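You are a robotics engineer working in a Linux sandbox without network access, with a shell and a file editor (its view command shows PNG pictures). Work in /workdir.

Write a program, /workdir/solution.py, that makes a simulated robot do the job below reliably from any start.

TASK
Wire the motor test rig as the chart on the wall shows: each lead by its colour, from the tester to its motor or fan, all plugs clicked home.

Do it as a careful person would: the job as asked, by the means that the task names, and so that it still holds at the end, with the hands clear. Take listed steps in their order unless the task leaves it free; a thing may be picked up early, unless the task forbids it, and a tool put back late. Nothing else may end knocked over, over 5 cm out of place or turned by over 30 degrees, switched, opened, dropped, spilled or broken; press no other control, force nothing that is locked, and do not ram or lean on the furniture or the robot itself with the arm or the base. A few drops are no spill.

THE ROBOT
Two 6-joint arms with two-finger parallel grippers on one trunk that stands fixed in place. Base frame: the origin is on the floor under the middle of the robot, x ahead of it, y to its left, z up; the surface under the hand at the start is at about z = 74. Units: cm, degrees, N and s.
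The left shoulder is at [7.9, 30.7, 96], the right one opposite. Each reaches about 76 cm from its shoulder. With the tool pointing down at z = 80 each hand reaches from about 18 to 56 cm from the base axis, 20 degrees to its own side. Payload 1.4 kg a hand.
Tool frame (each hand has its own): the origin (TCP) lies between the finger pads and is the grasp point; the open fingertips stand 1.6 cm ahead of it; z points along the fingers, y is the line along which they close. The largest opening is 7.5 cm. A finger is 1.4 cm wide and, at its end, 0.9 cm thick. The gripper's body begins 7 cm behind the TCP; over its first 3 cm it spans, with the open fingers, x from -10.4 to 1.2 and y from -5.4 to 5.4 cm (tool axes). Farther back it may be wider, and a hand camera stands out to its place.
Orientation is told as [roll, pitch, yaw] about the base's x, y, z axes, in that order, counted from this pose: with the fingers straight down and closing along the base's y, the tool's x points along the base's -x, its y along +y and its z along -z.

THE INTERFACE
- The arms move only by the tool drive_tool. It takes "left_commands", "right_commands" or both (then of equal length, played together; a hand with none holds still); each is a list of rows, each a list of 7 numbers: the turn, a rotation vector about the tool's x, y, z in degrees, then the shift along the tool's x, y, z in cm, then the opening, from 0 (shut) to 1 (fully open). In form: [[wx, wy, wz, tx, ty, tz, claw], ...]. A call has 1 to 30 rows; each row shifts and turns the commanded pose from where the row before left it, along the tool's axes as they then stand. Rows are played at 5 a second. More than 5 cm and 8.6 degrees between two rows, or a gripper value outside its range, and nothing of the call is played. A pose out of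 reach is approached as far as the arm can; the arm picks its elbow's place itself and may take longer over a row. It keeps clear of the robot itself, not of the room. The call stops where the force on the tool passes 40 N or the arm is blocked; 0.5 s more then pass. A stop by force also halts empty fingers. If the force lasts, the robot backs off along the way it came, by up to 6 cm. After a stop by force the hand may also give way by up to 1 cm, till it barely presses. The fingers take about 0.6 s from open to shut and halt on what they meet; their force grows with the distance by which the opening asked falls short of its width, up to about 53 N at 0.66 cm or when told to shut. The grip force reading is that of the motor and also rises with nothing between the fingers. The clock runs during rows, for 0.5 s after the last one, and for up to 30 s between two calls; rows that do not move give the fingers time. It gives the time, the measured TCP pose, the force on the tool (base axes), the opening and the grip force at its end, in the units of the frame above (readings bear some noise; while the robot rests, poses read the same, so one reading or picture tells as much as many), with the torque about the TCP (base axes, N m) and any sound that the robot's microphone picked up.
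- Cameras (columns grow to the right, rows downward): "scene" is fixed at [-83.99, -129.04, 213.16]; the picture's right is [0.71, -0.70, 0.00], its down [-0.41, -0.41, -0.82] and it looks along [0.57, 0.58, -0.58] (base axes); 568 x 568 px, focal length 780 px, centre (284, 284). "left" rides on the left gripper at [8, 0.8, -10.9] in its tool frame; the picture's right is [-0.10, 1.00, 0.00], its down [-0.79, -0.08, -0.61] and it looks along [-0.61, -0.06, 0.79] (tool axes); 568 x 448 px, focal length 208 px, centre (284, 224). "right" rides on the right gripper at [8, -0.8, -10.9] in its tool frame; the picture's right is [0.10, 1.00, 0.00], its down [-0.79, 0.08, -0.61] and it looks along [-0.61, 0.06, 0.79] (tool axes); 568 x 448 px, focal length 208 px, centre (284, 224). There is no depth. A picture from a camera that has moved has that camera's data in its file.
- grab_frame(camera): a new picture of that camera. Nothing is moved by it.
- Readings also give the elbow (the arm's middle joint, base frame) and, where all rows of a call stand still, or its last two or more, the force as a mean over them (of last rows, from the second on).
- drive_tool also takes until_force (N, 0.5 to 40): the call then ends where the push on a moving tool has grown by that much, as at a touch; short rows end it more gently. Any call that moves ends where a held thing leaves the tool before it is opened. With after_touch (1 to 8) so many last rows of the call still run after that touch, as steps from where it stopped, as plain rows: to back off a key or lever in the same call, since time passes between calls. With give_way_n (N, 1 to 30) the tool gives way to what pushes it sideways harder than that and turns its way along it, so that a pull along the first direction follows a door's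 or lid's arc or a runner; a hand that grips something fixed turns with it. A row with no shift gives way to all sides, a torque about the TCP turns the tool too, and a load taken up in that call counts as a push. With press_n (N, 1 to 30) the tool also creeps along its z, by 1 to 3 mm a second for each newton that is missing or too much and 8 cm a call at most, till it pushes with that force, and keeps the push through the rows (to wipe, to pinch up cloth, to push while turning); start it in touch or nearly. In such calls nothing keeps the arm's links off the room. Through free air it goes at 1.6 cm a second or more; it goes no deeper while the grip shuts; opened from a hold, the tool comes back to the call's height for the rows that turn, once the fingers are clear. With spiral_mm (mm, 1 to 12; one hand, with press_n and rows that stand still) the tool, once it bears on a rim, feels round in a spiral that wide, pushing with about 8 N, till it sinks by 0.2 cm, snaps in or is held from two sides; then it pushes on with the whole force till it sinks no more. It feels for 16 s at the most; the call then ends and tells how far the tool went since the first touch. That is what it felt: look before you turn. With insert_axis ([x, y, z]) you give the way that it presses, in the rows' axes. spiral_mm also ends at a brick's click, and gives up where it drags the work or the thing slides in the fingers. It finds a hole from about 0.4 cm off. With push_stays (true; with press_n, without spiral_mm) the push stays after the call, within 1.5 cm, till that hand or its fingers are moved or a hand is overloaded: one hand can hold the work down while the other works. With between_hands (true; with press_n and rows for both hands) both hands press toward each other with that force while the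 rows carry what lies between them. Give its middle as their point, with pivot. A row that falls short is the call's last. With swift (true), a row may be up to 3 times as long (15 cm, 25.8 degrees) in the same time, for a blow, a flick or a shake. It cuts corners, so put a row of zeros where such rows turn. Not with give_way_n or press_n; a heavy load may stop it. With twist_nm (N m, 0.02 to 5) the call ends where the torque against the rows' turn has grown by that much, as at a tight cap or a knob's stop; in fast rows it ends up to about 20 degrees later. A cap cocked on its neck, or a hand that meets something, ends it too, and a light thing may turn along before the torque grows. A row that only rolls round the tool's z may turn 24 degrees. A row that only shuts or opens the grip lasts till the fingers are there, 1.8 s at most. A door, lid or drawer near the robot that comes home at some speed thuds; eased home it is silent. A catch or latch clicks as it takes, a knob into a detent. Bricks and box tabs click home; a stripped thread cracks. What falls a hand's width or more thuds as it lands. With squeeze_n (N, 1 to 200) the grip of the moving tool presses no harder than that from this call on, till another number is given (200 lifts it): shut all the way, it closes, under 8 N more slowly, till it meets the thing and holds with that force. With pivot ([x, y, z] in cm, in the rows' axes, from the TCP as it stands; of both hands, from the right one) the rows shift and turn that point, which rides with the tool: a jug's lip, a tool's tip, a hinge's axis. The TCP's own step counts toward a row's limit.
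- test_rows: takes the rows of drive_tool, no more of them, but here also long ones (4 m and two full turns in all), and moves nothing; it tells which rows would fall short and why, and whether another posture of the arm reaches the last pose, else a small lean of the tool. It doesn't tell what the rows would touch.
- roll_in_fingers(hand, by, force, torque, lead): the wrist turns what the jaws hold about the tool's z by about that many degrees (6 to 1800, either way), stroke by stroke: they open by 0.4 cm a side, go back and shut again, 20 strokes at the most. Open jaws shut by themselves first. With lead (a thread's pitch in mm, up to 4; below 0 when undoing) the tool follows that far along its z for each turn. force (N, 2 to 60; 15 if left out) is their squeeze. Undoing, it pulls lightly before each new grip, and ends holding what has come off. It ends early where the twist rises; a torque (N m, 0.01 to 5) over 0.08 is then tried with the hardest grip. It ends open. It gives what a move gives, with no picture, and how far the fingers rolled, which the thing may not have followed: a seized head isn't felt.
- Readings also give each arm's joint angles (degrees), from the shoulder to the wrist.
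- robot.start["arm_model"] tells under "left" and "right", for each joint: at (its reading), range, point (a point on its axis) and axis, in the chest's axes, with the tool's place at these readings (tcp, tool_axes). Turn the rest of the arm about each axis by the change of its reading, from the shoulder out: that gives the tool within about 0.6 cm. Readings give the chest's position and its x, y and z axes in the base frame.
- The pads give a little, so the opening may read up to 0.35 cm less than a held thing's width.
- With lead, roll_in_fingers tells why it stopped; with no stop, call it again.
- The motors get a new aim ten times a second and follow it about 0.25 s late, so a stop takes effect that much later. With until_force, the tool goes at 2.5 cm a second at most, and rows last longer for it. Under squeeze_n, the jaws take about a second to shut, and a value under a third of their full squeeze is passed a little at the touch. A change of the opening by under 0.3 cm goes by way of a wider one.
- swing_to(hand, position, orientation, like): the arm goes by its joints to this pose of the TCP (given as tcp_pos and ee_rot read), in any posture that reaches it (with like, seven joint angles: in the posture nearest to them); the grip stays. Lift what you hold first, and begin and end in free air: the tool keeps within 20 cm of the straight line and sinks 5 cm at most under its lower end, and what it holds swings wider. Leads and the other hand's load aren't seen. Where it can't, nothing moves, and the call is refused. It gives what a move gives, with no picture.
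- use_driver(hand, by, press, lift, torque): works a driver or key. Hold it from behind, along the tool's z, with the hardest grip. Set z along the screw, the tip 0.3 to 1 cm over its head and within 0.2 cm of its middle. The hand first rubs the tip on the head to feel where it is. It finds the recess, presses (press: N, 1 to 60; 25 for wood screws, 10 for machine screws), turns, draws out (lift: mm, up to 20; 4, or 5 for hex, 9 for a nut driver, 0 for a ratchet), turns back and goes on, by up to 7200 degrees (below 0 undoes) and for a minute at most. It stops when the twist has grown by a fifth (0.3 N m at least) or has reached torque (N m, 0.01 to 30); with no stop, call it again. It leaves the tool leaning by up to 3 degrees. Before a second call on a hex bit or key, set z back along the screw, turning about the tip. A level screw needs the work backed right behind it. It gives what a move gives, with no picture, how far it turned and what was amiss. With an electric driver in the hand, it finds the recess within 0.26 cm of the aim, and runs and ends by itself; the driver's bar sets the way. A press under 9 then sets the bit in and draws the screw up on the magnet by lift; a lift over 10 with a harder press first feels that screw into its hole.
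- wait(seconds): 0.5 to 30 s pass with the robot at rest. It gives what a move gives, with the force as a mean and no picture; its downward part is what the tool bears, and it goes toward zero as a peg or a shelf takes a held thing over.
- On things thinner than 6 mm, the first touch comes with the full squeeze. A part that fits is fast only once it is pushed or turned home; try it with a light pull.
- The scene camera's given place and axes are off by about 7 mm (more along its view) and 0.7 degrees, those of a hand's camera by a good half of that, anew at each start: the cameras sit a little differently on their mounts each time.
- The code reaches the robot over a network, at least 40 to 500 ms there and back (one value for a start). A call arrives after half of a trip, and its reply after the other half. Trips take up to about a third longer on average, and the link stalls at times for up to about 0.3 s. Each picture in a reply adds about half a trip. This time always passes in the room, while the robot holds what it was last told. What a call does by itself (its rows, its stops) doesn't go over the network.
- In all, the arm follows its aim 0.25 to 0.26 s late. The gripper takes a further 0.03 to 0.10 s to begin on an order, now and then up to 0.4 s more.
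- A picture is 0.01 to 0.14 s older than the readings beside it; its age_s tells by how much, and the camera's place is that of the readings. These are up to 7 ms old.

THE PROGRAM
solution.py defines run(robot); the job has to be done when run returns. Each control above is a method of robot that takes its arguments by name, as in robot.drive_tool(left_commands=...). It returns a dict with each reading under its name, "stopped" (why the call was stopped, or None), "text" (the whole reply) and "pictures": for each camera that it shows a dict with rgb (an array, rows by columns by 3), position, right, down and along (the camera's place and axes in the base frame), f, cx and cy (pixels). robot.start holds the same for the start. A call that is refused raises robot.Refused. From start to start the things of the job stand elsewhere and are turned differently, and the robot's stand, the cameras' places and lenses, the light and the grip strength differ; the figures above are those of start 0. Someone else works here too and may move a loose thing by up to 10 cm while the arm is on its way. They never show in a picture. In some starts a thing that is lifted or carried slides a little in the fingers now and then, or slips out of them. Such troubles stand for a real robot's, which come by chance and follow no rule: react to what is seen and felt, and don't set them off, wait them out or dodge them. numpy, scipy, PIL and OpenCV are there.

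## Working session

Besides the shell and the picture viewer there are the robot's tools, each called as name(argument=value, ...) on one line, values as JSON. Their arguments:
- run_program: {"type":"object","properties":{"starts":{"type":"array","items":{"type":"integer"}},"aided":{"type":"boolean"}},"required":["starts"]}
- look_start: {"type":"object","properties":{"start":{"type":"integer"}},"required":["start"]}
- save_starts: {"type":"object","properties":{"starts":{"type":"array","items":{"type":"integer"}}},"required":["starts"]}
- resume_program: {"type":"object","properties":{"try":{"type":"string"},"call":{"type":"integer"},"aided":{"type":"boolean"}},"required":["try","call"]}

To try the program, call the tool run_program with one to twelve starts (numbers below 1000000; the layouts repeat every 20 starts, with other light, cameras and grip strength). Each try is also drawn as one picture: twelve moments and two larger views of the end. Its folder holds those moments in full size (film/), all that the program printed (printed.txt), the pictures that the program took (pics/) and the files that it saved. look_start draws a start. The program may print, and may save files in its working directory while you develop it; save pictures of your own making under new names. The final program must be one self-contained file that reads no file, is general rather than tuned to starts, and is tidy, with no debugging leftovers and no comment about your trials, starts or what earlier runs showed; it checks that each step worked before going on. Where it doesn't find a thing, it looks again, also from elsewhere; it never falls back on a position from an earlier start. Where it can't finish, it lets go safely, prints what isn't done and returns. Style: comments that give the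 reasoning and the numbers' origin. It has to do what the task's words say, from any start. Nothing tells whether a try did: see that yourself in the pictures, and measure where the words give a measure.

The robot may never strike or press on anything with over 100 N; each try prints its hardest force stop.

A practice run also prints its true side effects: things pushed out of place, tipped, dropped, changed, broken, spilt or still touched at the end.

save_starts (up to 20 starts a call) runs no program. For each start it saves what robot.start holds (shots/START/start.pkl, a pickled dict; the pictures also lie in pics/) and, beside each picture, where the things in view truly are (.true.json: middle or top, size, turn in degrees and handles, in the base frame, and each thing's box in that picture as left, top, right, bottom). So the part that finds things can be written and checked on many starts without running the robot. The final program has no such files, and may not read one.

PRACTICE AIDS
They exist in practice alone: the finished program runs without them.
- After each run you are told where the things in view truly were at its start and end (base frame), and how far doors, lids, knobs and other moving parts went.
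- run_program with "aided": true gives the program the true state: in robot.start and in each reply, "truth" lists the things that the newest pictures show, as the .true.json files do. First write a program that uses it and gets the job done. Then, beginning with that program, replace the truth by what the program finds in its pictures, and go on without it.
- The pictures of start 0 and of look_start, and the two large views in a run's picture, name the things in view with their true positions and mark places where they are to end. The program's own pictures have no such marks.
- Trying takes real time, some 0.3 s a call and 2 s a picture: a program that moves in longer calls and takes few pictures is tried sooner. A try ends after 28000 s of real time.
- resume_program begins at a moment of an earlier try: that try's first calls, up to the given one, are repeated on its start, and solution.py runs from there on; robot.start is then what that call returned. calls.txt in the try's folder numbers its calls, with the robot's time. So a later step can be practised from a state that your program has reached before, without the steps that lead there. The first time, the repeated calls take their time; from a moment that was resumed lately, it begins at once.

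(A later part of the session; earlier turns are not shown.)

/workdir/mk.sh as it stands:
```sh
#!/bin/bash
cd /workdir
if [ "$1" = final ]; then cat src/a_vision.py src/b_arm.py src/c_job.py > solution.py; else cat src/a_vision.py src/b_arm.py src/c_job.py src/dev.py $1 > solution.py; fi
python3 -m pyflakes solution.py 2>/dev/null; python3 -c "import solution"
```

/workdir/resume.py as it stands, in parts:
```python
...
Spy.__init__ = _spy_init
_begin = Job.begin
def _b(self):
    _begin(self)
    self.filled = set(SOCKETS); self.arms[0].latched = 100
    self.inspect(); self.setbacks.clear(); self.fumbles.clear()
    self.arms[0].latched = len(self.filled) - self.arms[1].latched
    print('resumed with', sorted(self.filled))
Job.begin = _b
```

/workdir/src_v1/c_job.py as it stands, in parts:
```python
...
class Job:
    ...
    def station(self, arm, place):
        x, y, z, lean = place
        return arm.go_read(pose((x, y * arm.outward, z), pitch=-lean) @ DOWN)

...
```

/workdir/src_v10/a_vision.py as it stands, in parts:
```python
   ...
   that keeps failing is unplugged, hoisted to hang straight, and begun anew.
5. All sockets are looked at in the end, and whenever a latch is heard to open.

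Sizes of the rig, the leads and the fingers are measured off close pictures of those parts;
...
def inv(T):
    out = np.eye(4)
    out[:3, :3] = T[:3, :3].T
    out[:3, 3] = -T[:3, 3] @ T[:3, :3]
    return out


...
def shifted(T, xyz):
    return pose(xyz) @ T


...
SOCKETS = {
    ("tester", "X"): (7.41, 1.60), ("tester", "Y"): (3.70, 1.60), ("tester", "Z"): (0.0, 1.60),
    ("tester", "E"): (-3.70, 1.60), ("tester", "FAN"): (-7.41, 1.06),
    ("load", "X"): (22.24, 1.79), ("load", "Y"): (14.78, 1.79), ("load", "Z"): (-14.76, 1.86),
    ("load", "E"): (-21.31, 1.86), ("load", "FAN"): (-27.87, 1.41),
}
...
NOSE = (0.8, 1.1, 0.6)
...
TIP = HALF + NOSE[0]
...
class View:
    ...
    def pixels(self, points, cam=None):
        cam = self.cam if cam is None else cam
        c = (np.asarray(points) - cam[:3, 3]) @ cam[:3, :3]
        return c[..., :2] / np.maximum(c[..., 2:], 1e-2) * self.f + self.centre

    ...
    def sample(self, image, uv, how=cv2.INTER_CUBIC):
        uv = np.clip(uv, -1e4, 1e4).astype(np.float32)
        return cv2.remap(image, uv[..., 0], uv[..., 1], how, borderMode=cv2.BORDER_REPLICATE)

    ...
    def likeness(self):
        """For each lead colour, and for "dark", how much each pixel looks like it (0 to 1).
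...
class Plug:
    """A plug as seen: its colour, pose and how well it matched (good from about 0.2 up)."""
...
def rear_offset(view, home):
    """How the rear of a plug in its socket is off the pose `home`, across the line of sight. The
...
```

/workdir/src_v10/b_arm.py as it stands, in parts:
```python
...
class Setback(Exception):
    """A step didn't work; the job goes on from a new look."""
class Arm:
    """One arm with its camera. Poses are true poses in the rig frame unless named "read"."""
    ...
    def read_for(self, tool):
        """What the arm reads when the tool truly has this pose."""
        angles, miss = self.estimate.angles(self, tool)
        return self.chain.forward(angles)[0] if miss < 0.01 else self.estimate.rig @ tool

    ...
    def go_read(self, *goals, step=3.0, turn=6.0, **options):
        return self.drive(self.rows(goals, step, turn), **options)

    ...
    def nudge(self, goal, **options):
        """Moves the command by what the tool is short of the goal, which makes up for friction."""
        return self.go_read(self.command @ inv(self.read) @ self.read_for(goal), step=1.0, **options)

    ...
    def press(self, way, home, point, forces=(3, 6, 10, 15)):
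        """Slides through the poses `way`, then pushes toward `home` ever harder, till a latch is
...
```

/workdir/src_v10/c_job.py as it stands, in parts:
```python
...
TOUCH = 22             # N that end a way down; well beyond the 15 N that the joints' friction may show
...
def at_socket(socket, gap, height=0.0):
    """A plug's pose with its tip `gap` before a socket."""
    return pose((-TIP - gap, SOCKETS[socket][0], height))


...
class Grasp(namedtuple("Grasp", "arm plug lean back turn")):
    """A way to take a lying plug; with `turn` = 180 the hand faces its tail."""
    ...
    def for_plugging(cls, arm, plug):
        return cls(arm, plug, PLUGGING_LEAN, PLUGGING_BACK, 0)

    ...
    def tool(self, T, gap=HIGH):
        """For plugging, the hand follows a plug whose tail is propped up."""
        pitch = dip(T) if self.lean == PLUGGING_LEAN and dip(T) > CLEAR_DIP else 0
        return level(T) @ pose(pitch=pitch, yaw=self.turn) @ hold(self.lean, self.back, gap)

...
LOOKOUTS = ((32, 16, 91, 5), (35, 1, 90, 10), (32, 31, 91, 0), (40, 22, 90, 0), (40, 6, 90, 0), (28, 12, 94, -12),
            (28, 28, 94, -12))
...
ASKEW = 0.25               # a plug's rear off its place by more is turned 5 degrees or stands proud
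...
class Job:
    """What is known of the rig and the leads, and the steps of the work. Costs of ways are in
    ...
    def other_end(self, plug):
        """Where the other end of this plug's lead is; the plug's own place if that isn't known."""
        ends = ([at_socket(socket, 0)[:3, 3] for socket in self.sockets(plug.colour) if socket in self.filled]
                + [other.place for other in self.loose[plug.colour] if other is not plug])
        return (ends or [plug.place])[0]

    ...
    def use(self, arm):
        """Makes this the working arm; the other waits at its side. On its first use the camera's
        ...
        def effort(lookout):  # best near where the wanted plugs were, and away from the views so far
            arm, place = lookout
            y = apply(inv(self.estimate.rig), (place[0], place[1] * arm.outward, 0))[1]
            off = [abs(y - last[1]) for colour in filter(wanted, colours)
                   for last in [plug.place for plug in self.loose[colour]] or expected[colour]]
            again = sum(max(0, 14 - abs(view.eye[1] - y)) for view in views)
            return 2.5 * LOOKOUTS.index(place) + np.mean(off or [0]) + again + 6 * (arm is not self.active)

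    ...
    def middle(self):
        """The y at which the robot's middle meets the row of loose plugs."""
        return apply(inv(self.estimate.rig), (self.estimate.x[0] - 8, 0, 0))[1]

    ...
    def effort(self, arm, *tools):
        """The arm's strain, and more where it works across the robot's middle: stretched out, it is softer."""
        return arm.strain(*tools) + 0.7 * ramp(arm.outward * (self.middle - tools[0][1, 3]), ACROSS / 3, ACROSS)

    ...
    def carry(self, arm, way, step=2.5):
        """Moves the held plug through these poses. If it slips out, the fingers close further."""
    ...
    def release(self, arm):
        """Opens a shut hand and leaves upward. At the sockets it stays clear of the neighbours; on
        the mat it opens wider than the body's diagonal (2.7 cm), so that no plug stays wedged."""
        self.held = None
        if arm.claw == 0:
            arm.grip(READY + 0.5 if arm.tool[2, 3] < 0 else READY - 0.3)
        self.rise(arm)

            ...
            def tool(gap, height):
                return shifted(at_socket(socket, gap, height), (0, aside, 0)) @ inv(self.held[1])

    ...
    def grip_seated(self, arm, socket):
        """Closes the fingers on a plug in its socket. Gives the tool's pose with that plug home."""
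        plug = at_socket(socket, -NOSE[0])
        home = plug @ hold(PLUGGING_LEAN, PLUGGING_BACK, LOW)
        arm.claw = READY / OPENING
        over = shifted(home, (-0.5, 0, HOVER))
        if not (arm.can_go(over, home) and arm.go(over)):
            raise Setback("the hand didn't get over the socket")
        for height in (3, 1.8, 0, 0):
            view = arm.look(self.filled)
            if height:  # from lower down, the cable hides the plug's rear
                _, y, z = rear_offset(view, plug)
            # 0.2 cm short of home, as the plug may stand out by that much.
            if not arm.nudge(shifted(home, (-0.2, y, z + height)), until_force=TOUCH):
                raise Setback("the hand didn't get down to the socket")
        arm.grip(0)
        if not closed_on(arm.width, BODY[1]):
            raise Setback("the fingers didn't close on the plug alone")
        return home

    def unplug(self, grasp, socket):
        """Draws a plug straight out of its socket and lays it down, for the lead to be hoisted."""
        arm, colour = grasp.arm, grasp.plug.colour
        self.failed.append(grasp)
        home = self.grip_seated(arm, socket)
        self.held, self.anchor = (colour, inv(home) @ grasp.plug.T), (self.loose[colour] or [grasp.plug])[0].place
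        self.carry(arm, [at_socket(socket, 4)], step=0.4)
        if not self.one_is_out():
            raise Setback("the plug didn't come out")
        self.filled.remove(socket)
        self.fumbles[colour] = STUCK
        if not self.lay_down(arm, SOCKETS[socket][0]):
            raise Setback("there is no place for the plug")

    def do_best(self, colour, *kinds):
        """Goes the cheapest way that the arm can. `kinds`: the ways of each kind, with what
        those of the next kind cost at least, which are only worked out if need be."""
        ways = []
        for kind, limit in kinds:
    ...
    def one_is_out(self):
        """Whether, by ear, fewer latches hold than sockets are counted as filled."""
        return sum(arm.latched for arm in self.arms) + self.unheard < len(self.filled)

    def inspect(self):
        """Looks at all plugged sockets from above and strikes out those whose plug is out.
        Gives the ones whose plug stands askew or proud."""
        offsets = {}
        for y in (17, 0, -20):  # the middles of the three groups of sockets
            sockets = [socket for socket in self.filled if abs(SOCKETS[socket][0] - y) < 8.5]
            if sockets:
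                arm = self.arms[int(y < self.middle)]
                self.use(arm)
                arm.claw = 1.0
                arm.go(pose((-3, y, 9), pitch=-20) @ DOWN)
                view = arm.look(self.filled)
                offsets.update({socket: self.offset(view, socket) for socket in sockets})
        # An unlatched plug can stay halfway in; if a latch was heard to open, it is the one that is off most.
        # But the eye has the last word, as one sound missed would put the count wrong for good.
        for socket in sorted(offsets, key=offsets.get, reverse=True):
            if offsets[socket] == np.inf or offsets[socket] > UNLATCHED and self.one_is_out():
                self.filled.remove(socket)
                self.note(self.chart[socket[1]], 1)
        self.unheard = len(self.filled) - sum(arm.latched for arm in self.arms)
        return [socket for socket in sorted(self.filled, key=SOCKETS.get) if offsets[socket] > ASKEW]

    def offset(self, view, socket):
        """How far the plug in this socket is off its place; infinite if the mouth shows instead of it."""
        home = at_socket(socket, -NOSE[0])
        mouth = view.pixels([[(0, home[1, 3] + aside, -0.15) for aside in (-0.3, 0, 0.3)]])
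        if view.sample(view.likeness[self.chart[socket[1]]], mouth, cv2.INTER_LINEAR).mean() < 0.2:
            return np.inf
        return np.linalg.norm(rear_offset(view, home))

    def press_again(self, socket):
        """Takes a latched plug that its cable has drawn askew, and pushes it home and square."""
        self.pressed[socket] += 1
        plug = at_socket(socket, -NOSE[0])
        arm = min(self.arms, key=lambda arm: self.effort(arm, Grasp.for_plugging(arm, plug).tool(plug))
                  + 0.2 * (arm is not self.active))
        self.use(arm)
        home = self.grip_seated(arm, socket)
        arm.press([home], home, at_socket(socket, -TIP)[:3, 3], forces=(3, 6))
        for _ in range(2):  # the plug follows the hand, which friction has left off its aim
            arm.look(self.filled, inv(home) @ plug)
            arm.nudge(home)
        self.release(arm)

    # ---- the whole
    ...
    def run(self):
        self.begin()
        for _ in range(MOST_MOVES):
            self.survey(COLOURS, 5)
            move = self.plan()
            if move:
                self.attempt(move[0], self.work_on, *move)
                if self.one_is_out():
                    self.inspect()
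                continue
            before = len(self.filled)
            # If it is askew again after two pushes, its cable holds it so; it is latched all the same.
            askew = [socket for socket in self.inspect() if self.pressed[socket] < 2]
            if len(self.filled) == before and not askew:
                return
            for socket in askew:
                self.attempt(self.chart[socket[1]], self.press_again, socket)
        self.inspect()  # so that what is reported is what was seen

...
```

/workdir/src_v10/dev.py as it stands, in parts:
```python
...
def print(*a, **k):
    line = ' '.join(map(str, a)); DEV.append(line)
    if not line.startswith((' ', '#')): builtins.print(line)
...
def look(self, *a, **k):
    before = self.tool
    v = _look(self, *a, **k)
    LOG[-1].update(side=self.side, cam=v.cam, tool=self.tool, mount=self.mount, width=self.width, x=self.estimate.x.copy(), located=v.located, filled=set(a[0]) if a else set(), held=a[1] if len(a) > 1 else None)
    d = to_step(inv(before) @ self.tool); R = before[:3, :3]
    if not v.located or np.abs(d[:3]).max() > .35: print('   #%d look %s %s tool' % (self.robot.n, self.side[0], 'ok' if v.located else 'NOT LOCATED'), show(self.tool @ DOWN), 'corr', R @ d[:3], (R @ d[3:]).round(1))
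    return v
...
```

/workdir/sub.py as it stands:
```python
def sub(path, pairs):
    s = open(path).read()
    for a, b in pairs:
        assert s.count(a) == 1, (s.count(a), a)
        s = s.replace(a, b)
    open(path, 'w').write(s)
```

```bash
cd /workdir && python3 - <<'EOF'
from sub import sub
sub('src/c_job.py', [
('''        for height in (3, 1.8, 0, 0):
            view = arm.look(self.filled)
            if height:  # from lower down, the cable hides the plug's rear
                _, y, z = rear_offset(view, plug)
            # 0.2 cm short of home, as the plug may stand out by that much.
            if not arm.nudge(shifted(home, (-0.2, y, z + height)), until_force=TOUCH):
''',
'''        # A latched plug may stand out by 0.2 cm, one that only hangs in its socket by most of its nose.
        short = 0.2 if socket in self.filled else 0.5
        for height in (3, 1.8, 0, 0):
            view = arm.look(self.filled | {socket})
            if height:  # from lower down, the cable hides the plug's rear
                _, y, z = rear_offset(view, shifted(plug, (0.2 - short, 0, 0)))
            if not arm.nudge(shifted(home, (-short, y, z + height)), until_force=TOUCH):
'''),
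('''        Gives the ones whose plug stands askew or proud."""
        offsets = {}
''',
'''        Gives the ones whose plug stands askew or proud, or still hangs in them unlatched."""
        offsets, there = {}, set()
'''),
('''                offsets.update({socket: self.offset(view, socket) for socket in sockets})
''',
'''                offsets.update({socket: self.offset(view, socket) for socket in sockets})
                # From here, a plug that is halfway out bares the mouth but still hides the face below it.
                there.update(socket for socket in sockets if self.plug_hides(view, socket, -0.8))
'''),
('''        return [socket for socket in sorted(self.filled, key=SOCKETS.get) if offsets[socket] > ASKEW]

    def offset(self, view, socket):
        """How far the plug in this socket is off its place; infinite if the mouth shows instead of it."""
        home = at_socket(socket, -NOSE[0])
        mouth = view.pixels([[(0, home[1, 3] + aside, -0.15) for aside in (-0.3, 0, 0.3)]])
        if view.sample(view.likeness[self.chart[socket[1]]], mouth, cv2.INTER_LINEAR).mean() < 0.2:
            return np.inf
        return np.linalg.norm(rear_offset(view, home))

    def press_again(self, socket):
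        """Takes a latched plug that its cable has drawn askew, and pushes it home and square."""
        self.pressed[socket] += 1
        plug = at_socket(socket, -NOSE[0])
        arm = min(self.arms, key=lambda arm: self.effort(arm, Grasp.for_plugging(arm, plug).tool(plug))
                  + 0.2 * (arm is not self.active))
        self.use(arm)
        home = self.grip_seated(arm, socket)
        arm.press([home], home, at_socket(socket, -TIP)[:3, 3], forces=(3, 6))
        for _ in range(2):  # the plug follows the hand, which friction has left off its aim
            arm.look(self.filled, inv(home) @ plug)
            arm.nudge(home)
        self.release(arm)
''',
'''        return [socket for socket in sorted(self.filled | there, key=SOCKETS.get) if offsets[socket] > ASKEW]

    def plug_hides(self, view, socket, height):
        """Whether the lead's colour shows in place of the rig's face at this height over a socket's middle."""
        face = view.pixels([[(0, SOCKETS[socket][0] + aside, height) for aside in (-0.3, 0, 0.3)]])
        return view.sample(view.likeness[self.chart[socket[1]]], face, cv2.INTER_LINEAR).mean() >= 0.2

    def offset(self, view, socket):
        """How far the plug in this socket is off its place; infinite if the mouth shows instead of it."""
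        if not self.plug_hides(view, socket, -0.15):
            return np.inf
        return np.linalg.norm(rear_offset(view, at_socket(socket, -NOSE[0])))

    def press_again(self, socket):
        """Takes a plug that its cable has drawn askew or halfway out, and pushes it home and square.
        One that won't latch is drawn out, to be laid down and taken anew."""
        counted, plug = socket in self.filled, Plug(self.chart[socket[1]], at_socket(socket, -NOSE[0]), 0)
        self.pressed[socket] += counted
        arm = min(self.arms, key=lambda arm: self.effort(arm, Grasp.for_plugging(arm, plug).tool(plug.T))
                  + 0.2 * (arm is not self.active))
        self.use(arm)
        home, mouth = self.grip_seated(arm, socket), at_socket(socket, -TIP)[:3, 3]
        if counted and self.unheard <= 0:  # surely latched, so a light push will do
            arm.press([home], home, mouth, forces=(3, 6))
        elif arm.press([home], home, mouth):
            self.filled.add(socket)
            self.unheard -= counted
        elif not counted:
            self.held, self.anchor = (plug.colour, inv(home) @ plug.T), self.other_end(plug)
            self.carry(arm, [at_socket(socket, 4)], step=0.4)
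            raise Setback("the plug didn't click home")
        for _ in range(2):  # the plug follows the hand, which friction has left off its aim
            arm.look(self.filled, inv(home) @ plug.T)
            arm.nudge(home)
        self.release(arm)
'''),
('''                if self.one_is_out():
                    self.inspect()
                continue
            before = len(self.filled)
            # If it is askew again after two pushes, its cable holds it so; it is latched all the same.
            askew = [socket for socket in self.inspect() if self.pressed[socket] < 2]
            if len(self.filled) == before and not askew:
                return
            for socket in askew:
''',
'''                if not self.one_is_out():
                    continue
            before = len(self.filled)
            # Squaring up can wait for the end, unless a latch isn't accounted for. If a plug is askew
            # again after two pushes, its cable holds it so; it is latched all the same.
            amiss = [socket for socket in self.inspect() if socket not in self.filled
                     or (not move or self.unheard > 0) and self.pressed[socket] < 2]
            if not move and not amiss and len(self.filled) == before:
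                return
            for socket in amiss:
'''),
])
sub('src/a_vision.py', [
('''5. All sockets are looked at in the end, and whenever a latch is heard to open.
''','''5. All sockets are looked at in the end, and whenever a latch is heard to open. A plug that
   stands askew or halfway out is pushed home again.
''')])
src=open('resume.py').read()
src=src[:src.index('_begin = Job.begin')]+'''
_begin = Job.begin
def _b(self):
    _begin(self)
    for arm in self.arms:
        self.use(arm)
        for place in LOOKOUTS[:2]:
            arm.station(place); arm.look(set(SOCKETS))
    self.filled = set(SOCKETS); self.arms[0].latched = 9; self.arms[1].latched = 0
Job.begin = _b
_off = Job.offset
def _o(self, view, socket):
    r = _off(self, view, socket); print('offset', socket, round(float(r), 2), 'hides', self.plug_hides(view, socket, -0.8), 'unheard', self.unheard); return r
Job.offset = _o
_pr = Arm.press
def _p(self, *a, **k):
    r = _pr(self, *a, **k); print('press', k, r, self.latched); return r
Arm.press = _p
MOST_MOVES = 5
'''
open('resume2.py','w').write(src)
EOF
awk 'length>120' src/[abc]_*.py; grep -n "press_again\|inspect\|offset\|grip_seated" src/dev.py; ./mk.sh resume2.py
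```

```text
92:trace(Job, 'hoist', True); trace(Job, 'plug_in', True); trace(Job, 'shift', True); trace(Job, 'tug', True, lambda s, r, g, p: g.arm.width); trace(Job, 'inspect', True)
97:trace(Job, 'offset', after=lambda s, r, view, socket: '%s %.2f %s' % (socket, r, view.located))
98:trace(Job, 'press_again', True); trace(Job, 'unplug', True); listed('ways_to_unplug')
99:_rear = rear_offset
100:def rear_offset(view, home):
```

resume_program(try="036_start633", call=644)

```text
start 633: the program ran to its end; ended at 1481 s after 172 calls; force stops 0; side effects: none; picture: runs/037_start633/film.png
truly, at the start (base frame, cm): red lead middle [24.0, -22.9, 74.3]; red plug middle [33.1, -16.8, 74.6], turned -70.0 degrees; red plug middle [34.9, -21.7, 74.6], turned -70.0 degrees; green lead middle [18.7, 17.8, 74.3]; green plug middle [29.5, 16.3, 74.6], turned -112.0 degrees; green plug middle [27.6, 11.5, 74.6], turned -112.0 degrees; blue lead middle [15.7, -25.4, 74.4]; blue plug middle [26.0, -29.0, 74.6], turned -123.0 degrees; blue plug middle [23.1, -33.4, 74.6], turned -123.0 degrees; yellow lead middle [25.9, 6.8, 74.3]; yellow plug middle [36.0, 11.8, 74.6], turned -86.0 degrees; yellow plug middle [36.4, 6.6, 74.6], turned -86.0 degrees; white lead middle [25.1, -6.8, 74.3]; white plug middle [35.1, -2.2, 74.6], turned -79.0 degrees; white plug middle [36.1, -7.3, 74.6], turned -79.0 degrees
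truly, at the end (base frame, cm): red lead middle [25.5, -4.6, 74.3]; red plug middle [34.6, 0.0, 74.6], turned -85.0 degrees; red plug middle [36.8, -3.8, 74.6], turned -77.0 degrees; green lead middle [25.0, 24.0, 74.3]; green plug middle [35.0, 23.0, 74.6], turned -116.0 degrees; green plug middle [35.2, 18.6, 74.6], turned -108.0 degrees; blue lead middle [24.1, -25.5, 74.3]; blue plug middle [35.4, -25.9, 74.6], turned -98.0 degrees; blue plug middle [33.1, -29.7, 74.6], turned -86.0 degrees; yellow lead middle [26.0, 7.2, 74.3]; yellow plug middle [36.1, 12.6, 74.6], turned -81.0 degrees; yellow plug middle [36.5, 6.7, 74.6], turned -92.0 degrees; white lead middle [27.9, -36.4, 74.4]; white plug middle [37.4, -39.4, 74.6], turned -127.0 degrees; white plug middle [34.1, -47.4, 74.6], turned -139.0 degrees; folded orange t-shirt middle [9.0, -66.6, 77.1], turned -89.0 degrees
offset ('load', 'Y') inf hides False unheard 0
offset ('load', 'X') inf hides False unheard 0
offset ('tester', 'FAN') inf hides False unheard 0
offset ('tester', 'Y') inf hides False unheard 0
offset ('tester', 'E') inf hides False unheard 0
offset ('tester', 'X') inf hides False unheard 0
offset ('tester', 'Z') inf hides False unheard 0
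offset ('load', 'Z') inf hides False unheard 0
offset ('load', 'FAN') inf hides True unheard 0
offset ('load', 'E') inf hides False unheard 0
white lead: the fingers didn't close on the plug alone
Not plugged in: tester X, tester Y, tester Z, tester E, tester FAN, load X, load Y, load Z, load E, load FAN
rig [40.01 -8.76 78.37 -0.11] real 373 cpu 18
```

```bash
cd /workdir && cat > force4.py <<'EOF'

# staged test: three plugs are left half a centimetre out, unlatched
STAGE = {'n': 0, 'sockets': [], 'fail': False, 'blind': False}
_plug_in, _press, _plan, _hides, _offs = Job.plug_in, Arm.press, Job.plan, Job.plug_hides, Job.offset
def _pi(self, grasp, socket):
    STAGE['socket'] = socket
    return _plug_in(self, grasp, socket)
def _p(self, way, home, point, **k):
    if len(way) == 2 and STAGE['socket'] not in STAGE['sockets'] and len(STAGE['sockets']) < 4:
        STAGE['sockets'].append(STAGE['socket']); n = len(STAGE['sockets'])
        STAGE['fail'], STAGE['blind'] = n == 3, n == 2
        lag = self.command @ inv(self.read)
        self.go_read(*(lag @ self.read_for(shifted(T, (-0.2, 0, 0))) for T in way), lag @ self.read_for(shifted(home, (-0.42, 0, 0))), step=0.15)
        print('STAGED', n, STAGE['socket'], 'latched', self.latched, 'x off', round(self.tool[0, 3] - home[0, 3], 2))
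        return True
    if len(way) == 1 and STAGE['fail']:
        STAGE['fail'] = False; print('forced failure'); return False
    r = _press(self, way, home, point, **k); print('press', len(way), k, r); STAGE['blind'] = False
    return r
def _o(self, view, socket):
    r = _offs(self, view, socket)
    if socket == STAGE['socket'] or r > ASKEW:
        print('offset', socket, round(float(r), 2), 'hangs', self.plug_hides(view, socket, -0.8))
    return min(r, 0.4) if STAGE['blind'] and self.plug_hides(view, socket, -0.8) else r
def _pl(self):
    print('filled', len(self.filled), 'latched', sum(a.latched for a in self.arms), 'unheard', self.unheard)
    if len(self.filled) >= 4:
        self.inspect(); raise Setback('test over')
    return _plan(self)
Job.plug_in, Arm.press, Job.plan, Job.offset = _pi, _p, _pl, _o
MOST_MOVES = 11
EOF
./mk.sh force4.py
```

```text
(no output)
```

run_program(starts=[617,614], aided=true)

```text
start 617: the program ran to its end; ended at 517 s after 353 calls; force stops 0; side effects: none; picture: runs/038_start617/film.png
truly, at the start (base frame, cm): red lead middle [26.1, -14.7, 74.3]; red plug middle [35.4, -8.9, 74.6], turned -72.0 degrees; red plug middle [37.0, -13.8, 74.6], turned -72.0 degrees; green lead middle [16.1, 21.1, 74.3]; green plug middle [26.9, 22.8, 74.6], turned -95.0 degrees; green plug middle [26.4, 17.6, 74.6], turned -95.0 degrees; blue lead middle [26.2, -29.6, 74.3]; blue plug middle [35.7, -24.1, 74.6], turned -74.0 degrees; blue plug middle [37.1, -29.1, 74.6], turned -74.0 degrees; yellow lead middle [24.5, 10.0, 74.3]; yellow plug middle [33.8, 15.9, 74.6], turned -72.0 degrees; yellow plug middle [35.4, 10.9, 74.6], turned -72.0 degrees; white lead middle [25.1, 0.2, 74.3]; white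 plug middle [35.3, 4.1, 74.6], turned -83.0 degrees; white plug middle [36.0, -1.0, 74.6], turned -83.0 degrees
truly, at the end (base frame, cm): red lead middle [25.2, 26.1, 74.9]; red plug middle [29.9, 36.2, 74.6], turned -41.0 degrees; red plug middle [37.0, 28.7, 74.8], turned -70.0 degrees; green lead middle [16.1, 21.1, 74.3]; green plug middle [26.9, 22.8, 74.6], turned -95.0 degrees; green plug middle [26.4, 17.6, 74.6], turned -95.0 degrees; blue lead middle [25.0, -30.1, 74.3]; blue plug middle [36.7, -31.4, 74.6], turned -106.0 degrees; blue plug middle [32.8, -37.0, 74.6], turned -111.0 degrees; yellow lead middle [26.5, 5.8, 74.3]; yellow plug middle [34.9, 12.9, 74.6], turned -64.0 degrees; yellow plug middle [37.9, 6.7, 74.6], turned -74.0 degrees; white lead middle [30.2, -15.8, 76.2]; white plug middle [39.8, -6.2, 78.0], turned -88.0 degrees; white plug middle [39.3, -26.2, 78.1], turned -99.0 degrees; folded orange t-shirt middle [9.1, -56.6, 77.1], turned -89.0 degrees
filled 0 latched 0 unheard 0
filled 0 latched 0 unheard 0
filled 0 latched 0 unheard 0
filled 0 latched 0 unheard 0
filled 0 latched 0 unheard 0
filled 0 latched 0 unheard 0
filled 0 latched 0 unheard 0
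white lead: the hand didn't get down to the plug
filled 0 latched 0 unheard 0
filled 0 latched 0 unheard 0
STAGED 1 ('tester', 'FAN') latched 0 x off -0.48
offset ('tester', 'FAN') inf hangs False
filled 0 latched 0 unheard 0
press 2 {} True
filled 1 latched 1 unheard 0
STAGED 2 ('load', 'FAN') latched 1 x off -0.45
offset ('load', 'FAN') 0.47 hangs True
press 1 {} True
offset ('load', 'FAN') 0.42 hangs True
Not plugged in: tester X, tester Y, tester Z, tester E, load X, load Y, load Z, load E
rig [41.75 -0.23 78.21 -2.43] real 615 cpu 38

start 614: the program ran to its end; ended at 862 s after 476 calls; force stops 0; side effects: none; picture: runs/038_start614/film.png
truly, at the start (base frame, cm): red lead middle [35.9, -11.3, 74.3]; red plug middle [46.8, -10.4, 74.6], turned -99.0 degrees; red plug middle [46.0, -15.5, 74.6], turned -99.0 degrees; green lead middle [33.2, 25.7, 74.3]; green plug middle [43.3, 30.0, 74.6], turned -81.0 degrees; green plug middle [44.1, 24.9, 74.6], turned -81.0 degrees; blue lead middle [31.3, -25.3, 74.3]; blue plug middle [42.2, -24.0, 74.6], turned -97.0 degrees; blue plug middle [41.6, -29.1, 74.6], turned -97.0 degrees; yellow lead middle [30.4, 7.5, 74.3]; yellow plug middle [40.5, 11.8, 74.6], turned -81.0 degrees; yellow plug middle [41.4, 6.6, 74.6], turned -81.0 degrees; white lead middle [33.5, -0.3, 74.3]; white plug middle [44.2, 1.8, 74.6], turned -93.0 degrees; white plug middle [43.9, -3.4, 74.6], turned -93.0 degrees; folded orange t-shirt middle [19.0, -56.6, 77.1], turned -89.0 degrees
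truly, at the end (base frame, cm): red lead middle [30.9, 41.6, 74.3]; red plug middle [41.9, 41.6, 74.6], turned -102.0 degrees; red plug middle [39.9, 35.0, 74.6], turned -114.0 degrees; green lead middle [33.2, 25.7, 74.3]; green plug middle [43.3, 30.0, 74.6], turned -81.0 degrees; green plug middle [44.1, 24.9, 74.6], turned -81.0 degrees; blue lead middle [38.5, -10.0, 75.4]; blue plug middle [49.8, -13.4, 78.0], turned -93.0 degrees; blue plug middle [41.7, 0.9, 74.8], turned -34.0 degrees; yellow lead middle [30.4, 7.5, 74.3]; yellow plug middle [40.5, 11.8, 74.6], turned -81.0 degrees; yellow plug middle [41.4, 6.6, 74.6], turned -81.0 degrees; white lead middle [42.1, -16.2, 76.2]; white plug middle [49.7, -26.3, 78.1], turned -96.0 degrees; white plug middle [49.7, -6.3, 77.8], turned -88.0 degrees; folded orange t-shirt middle [19.0, -56.6, 77.1], turned -89.0 degrees
filled 0 latched 0 unheard 0
filled 0 latched 0 unheard 0
filled 0 latched 0 unheard 0
STAGED 1 ('tester', 'FAN') latched 0 x off -0.43
offset ('tester', 'FAN') 0.31 hangs True
press 1 {} False
filled 1 latched 0 unheard 1
STAGED 2 ('load', 'FAN') latched 0 x off -0.56
offset ('tester', 'FAN') inf hangs False
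offset ('load', 'FAN') 0.46 hangs True
press 1 {} True
filled 1 latched 1 unheard 0
filled 1 latched 1 unheard 0
press 2 {} True
filled 2 latched 2 unheard 0
STAGED 3 ('load', 'Z') latched 2 x off -0.44
offset ('load', 'Z') inf hangs True
forced failure
blue lead: the plug didn't click home
filled 2 latched 2 unheard 0
filled 2 latched 2 unheard 0
press 2 {} True
filled 3 latched 3 unheard 0
STAGED 4 ('tester', 'Z') latched 3 x off -0.55
offset ('tester', 'Z') inf hangs False
filled 3 latched 3 unheard 0
press 2 {} False
press 2 {} False
press 2 {} False
press 2 {} False
blue lead: the plug didn't click home
offset ('tester', 'FAN') 0.34 hangs True
Not plugged in: tester X, tester Y, tester Z, tester E, load X, load Y, load E
rig [51.19  0.82 78.43 -0.05] real 943 cpu 37
```

```bash
cd /workdir && rm -rf src_v11 && mv src src_v11 && cp -r src_v10 src && cp final_v2.py solution.py && cmp solution.py runs/035_start600/solution.py && cmp solution.py runs/036_start639/solution.py && echo "identical to the tested file" && python3 -c "import solution; print(solution.run, solution.MOST_MOVES)" && echo "leftovers: $(grep -c -i 'STAGE\|Spy\|truth\|imwrite\|open(' solution.py)" && tail -12 solution.py
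```

```text
identical to the tested file
<function run at 0x7fad3dd7ccc0> 90
leftovers: 3
            arm.station(PARKED)


def run(robot):
    job = Job(robot)
    try:
        job.run()
    except (Setback, robot.Refused) as reason:
        print(f"Stopped: {reason}")
    job.finish()
    left = [f"{end} {channel}" for end, channel in SOCKETS if (end, channel) not in job.filled]
    print("Not plugged in: " + ", ".join(left) if left else "All ten plugs are clicked home.")
```

```bash
cd /workdir && grep -n -i 'STAGE\|Spy\|truth\|imwrite\|open(' solution.py
```

```text
464:    stages = [lambda r=r: rough_marks(view, r) for r in ([reach, 1.0] if reach > 1 else [reach])]
465:    for stage in stages + [lambda: exact_marks(view, filled)] * 3:
467:        marks = stage()
```

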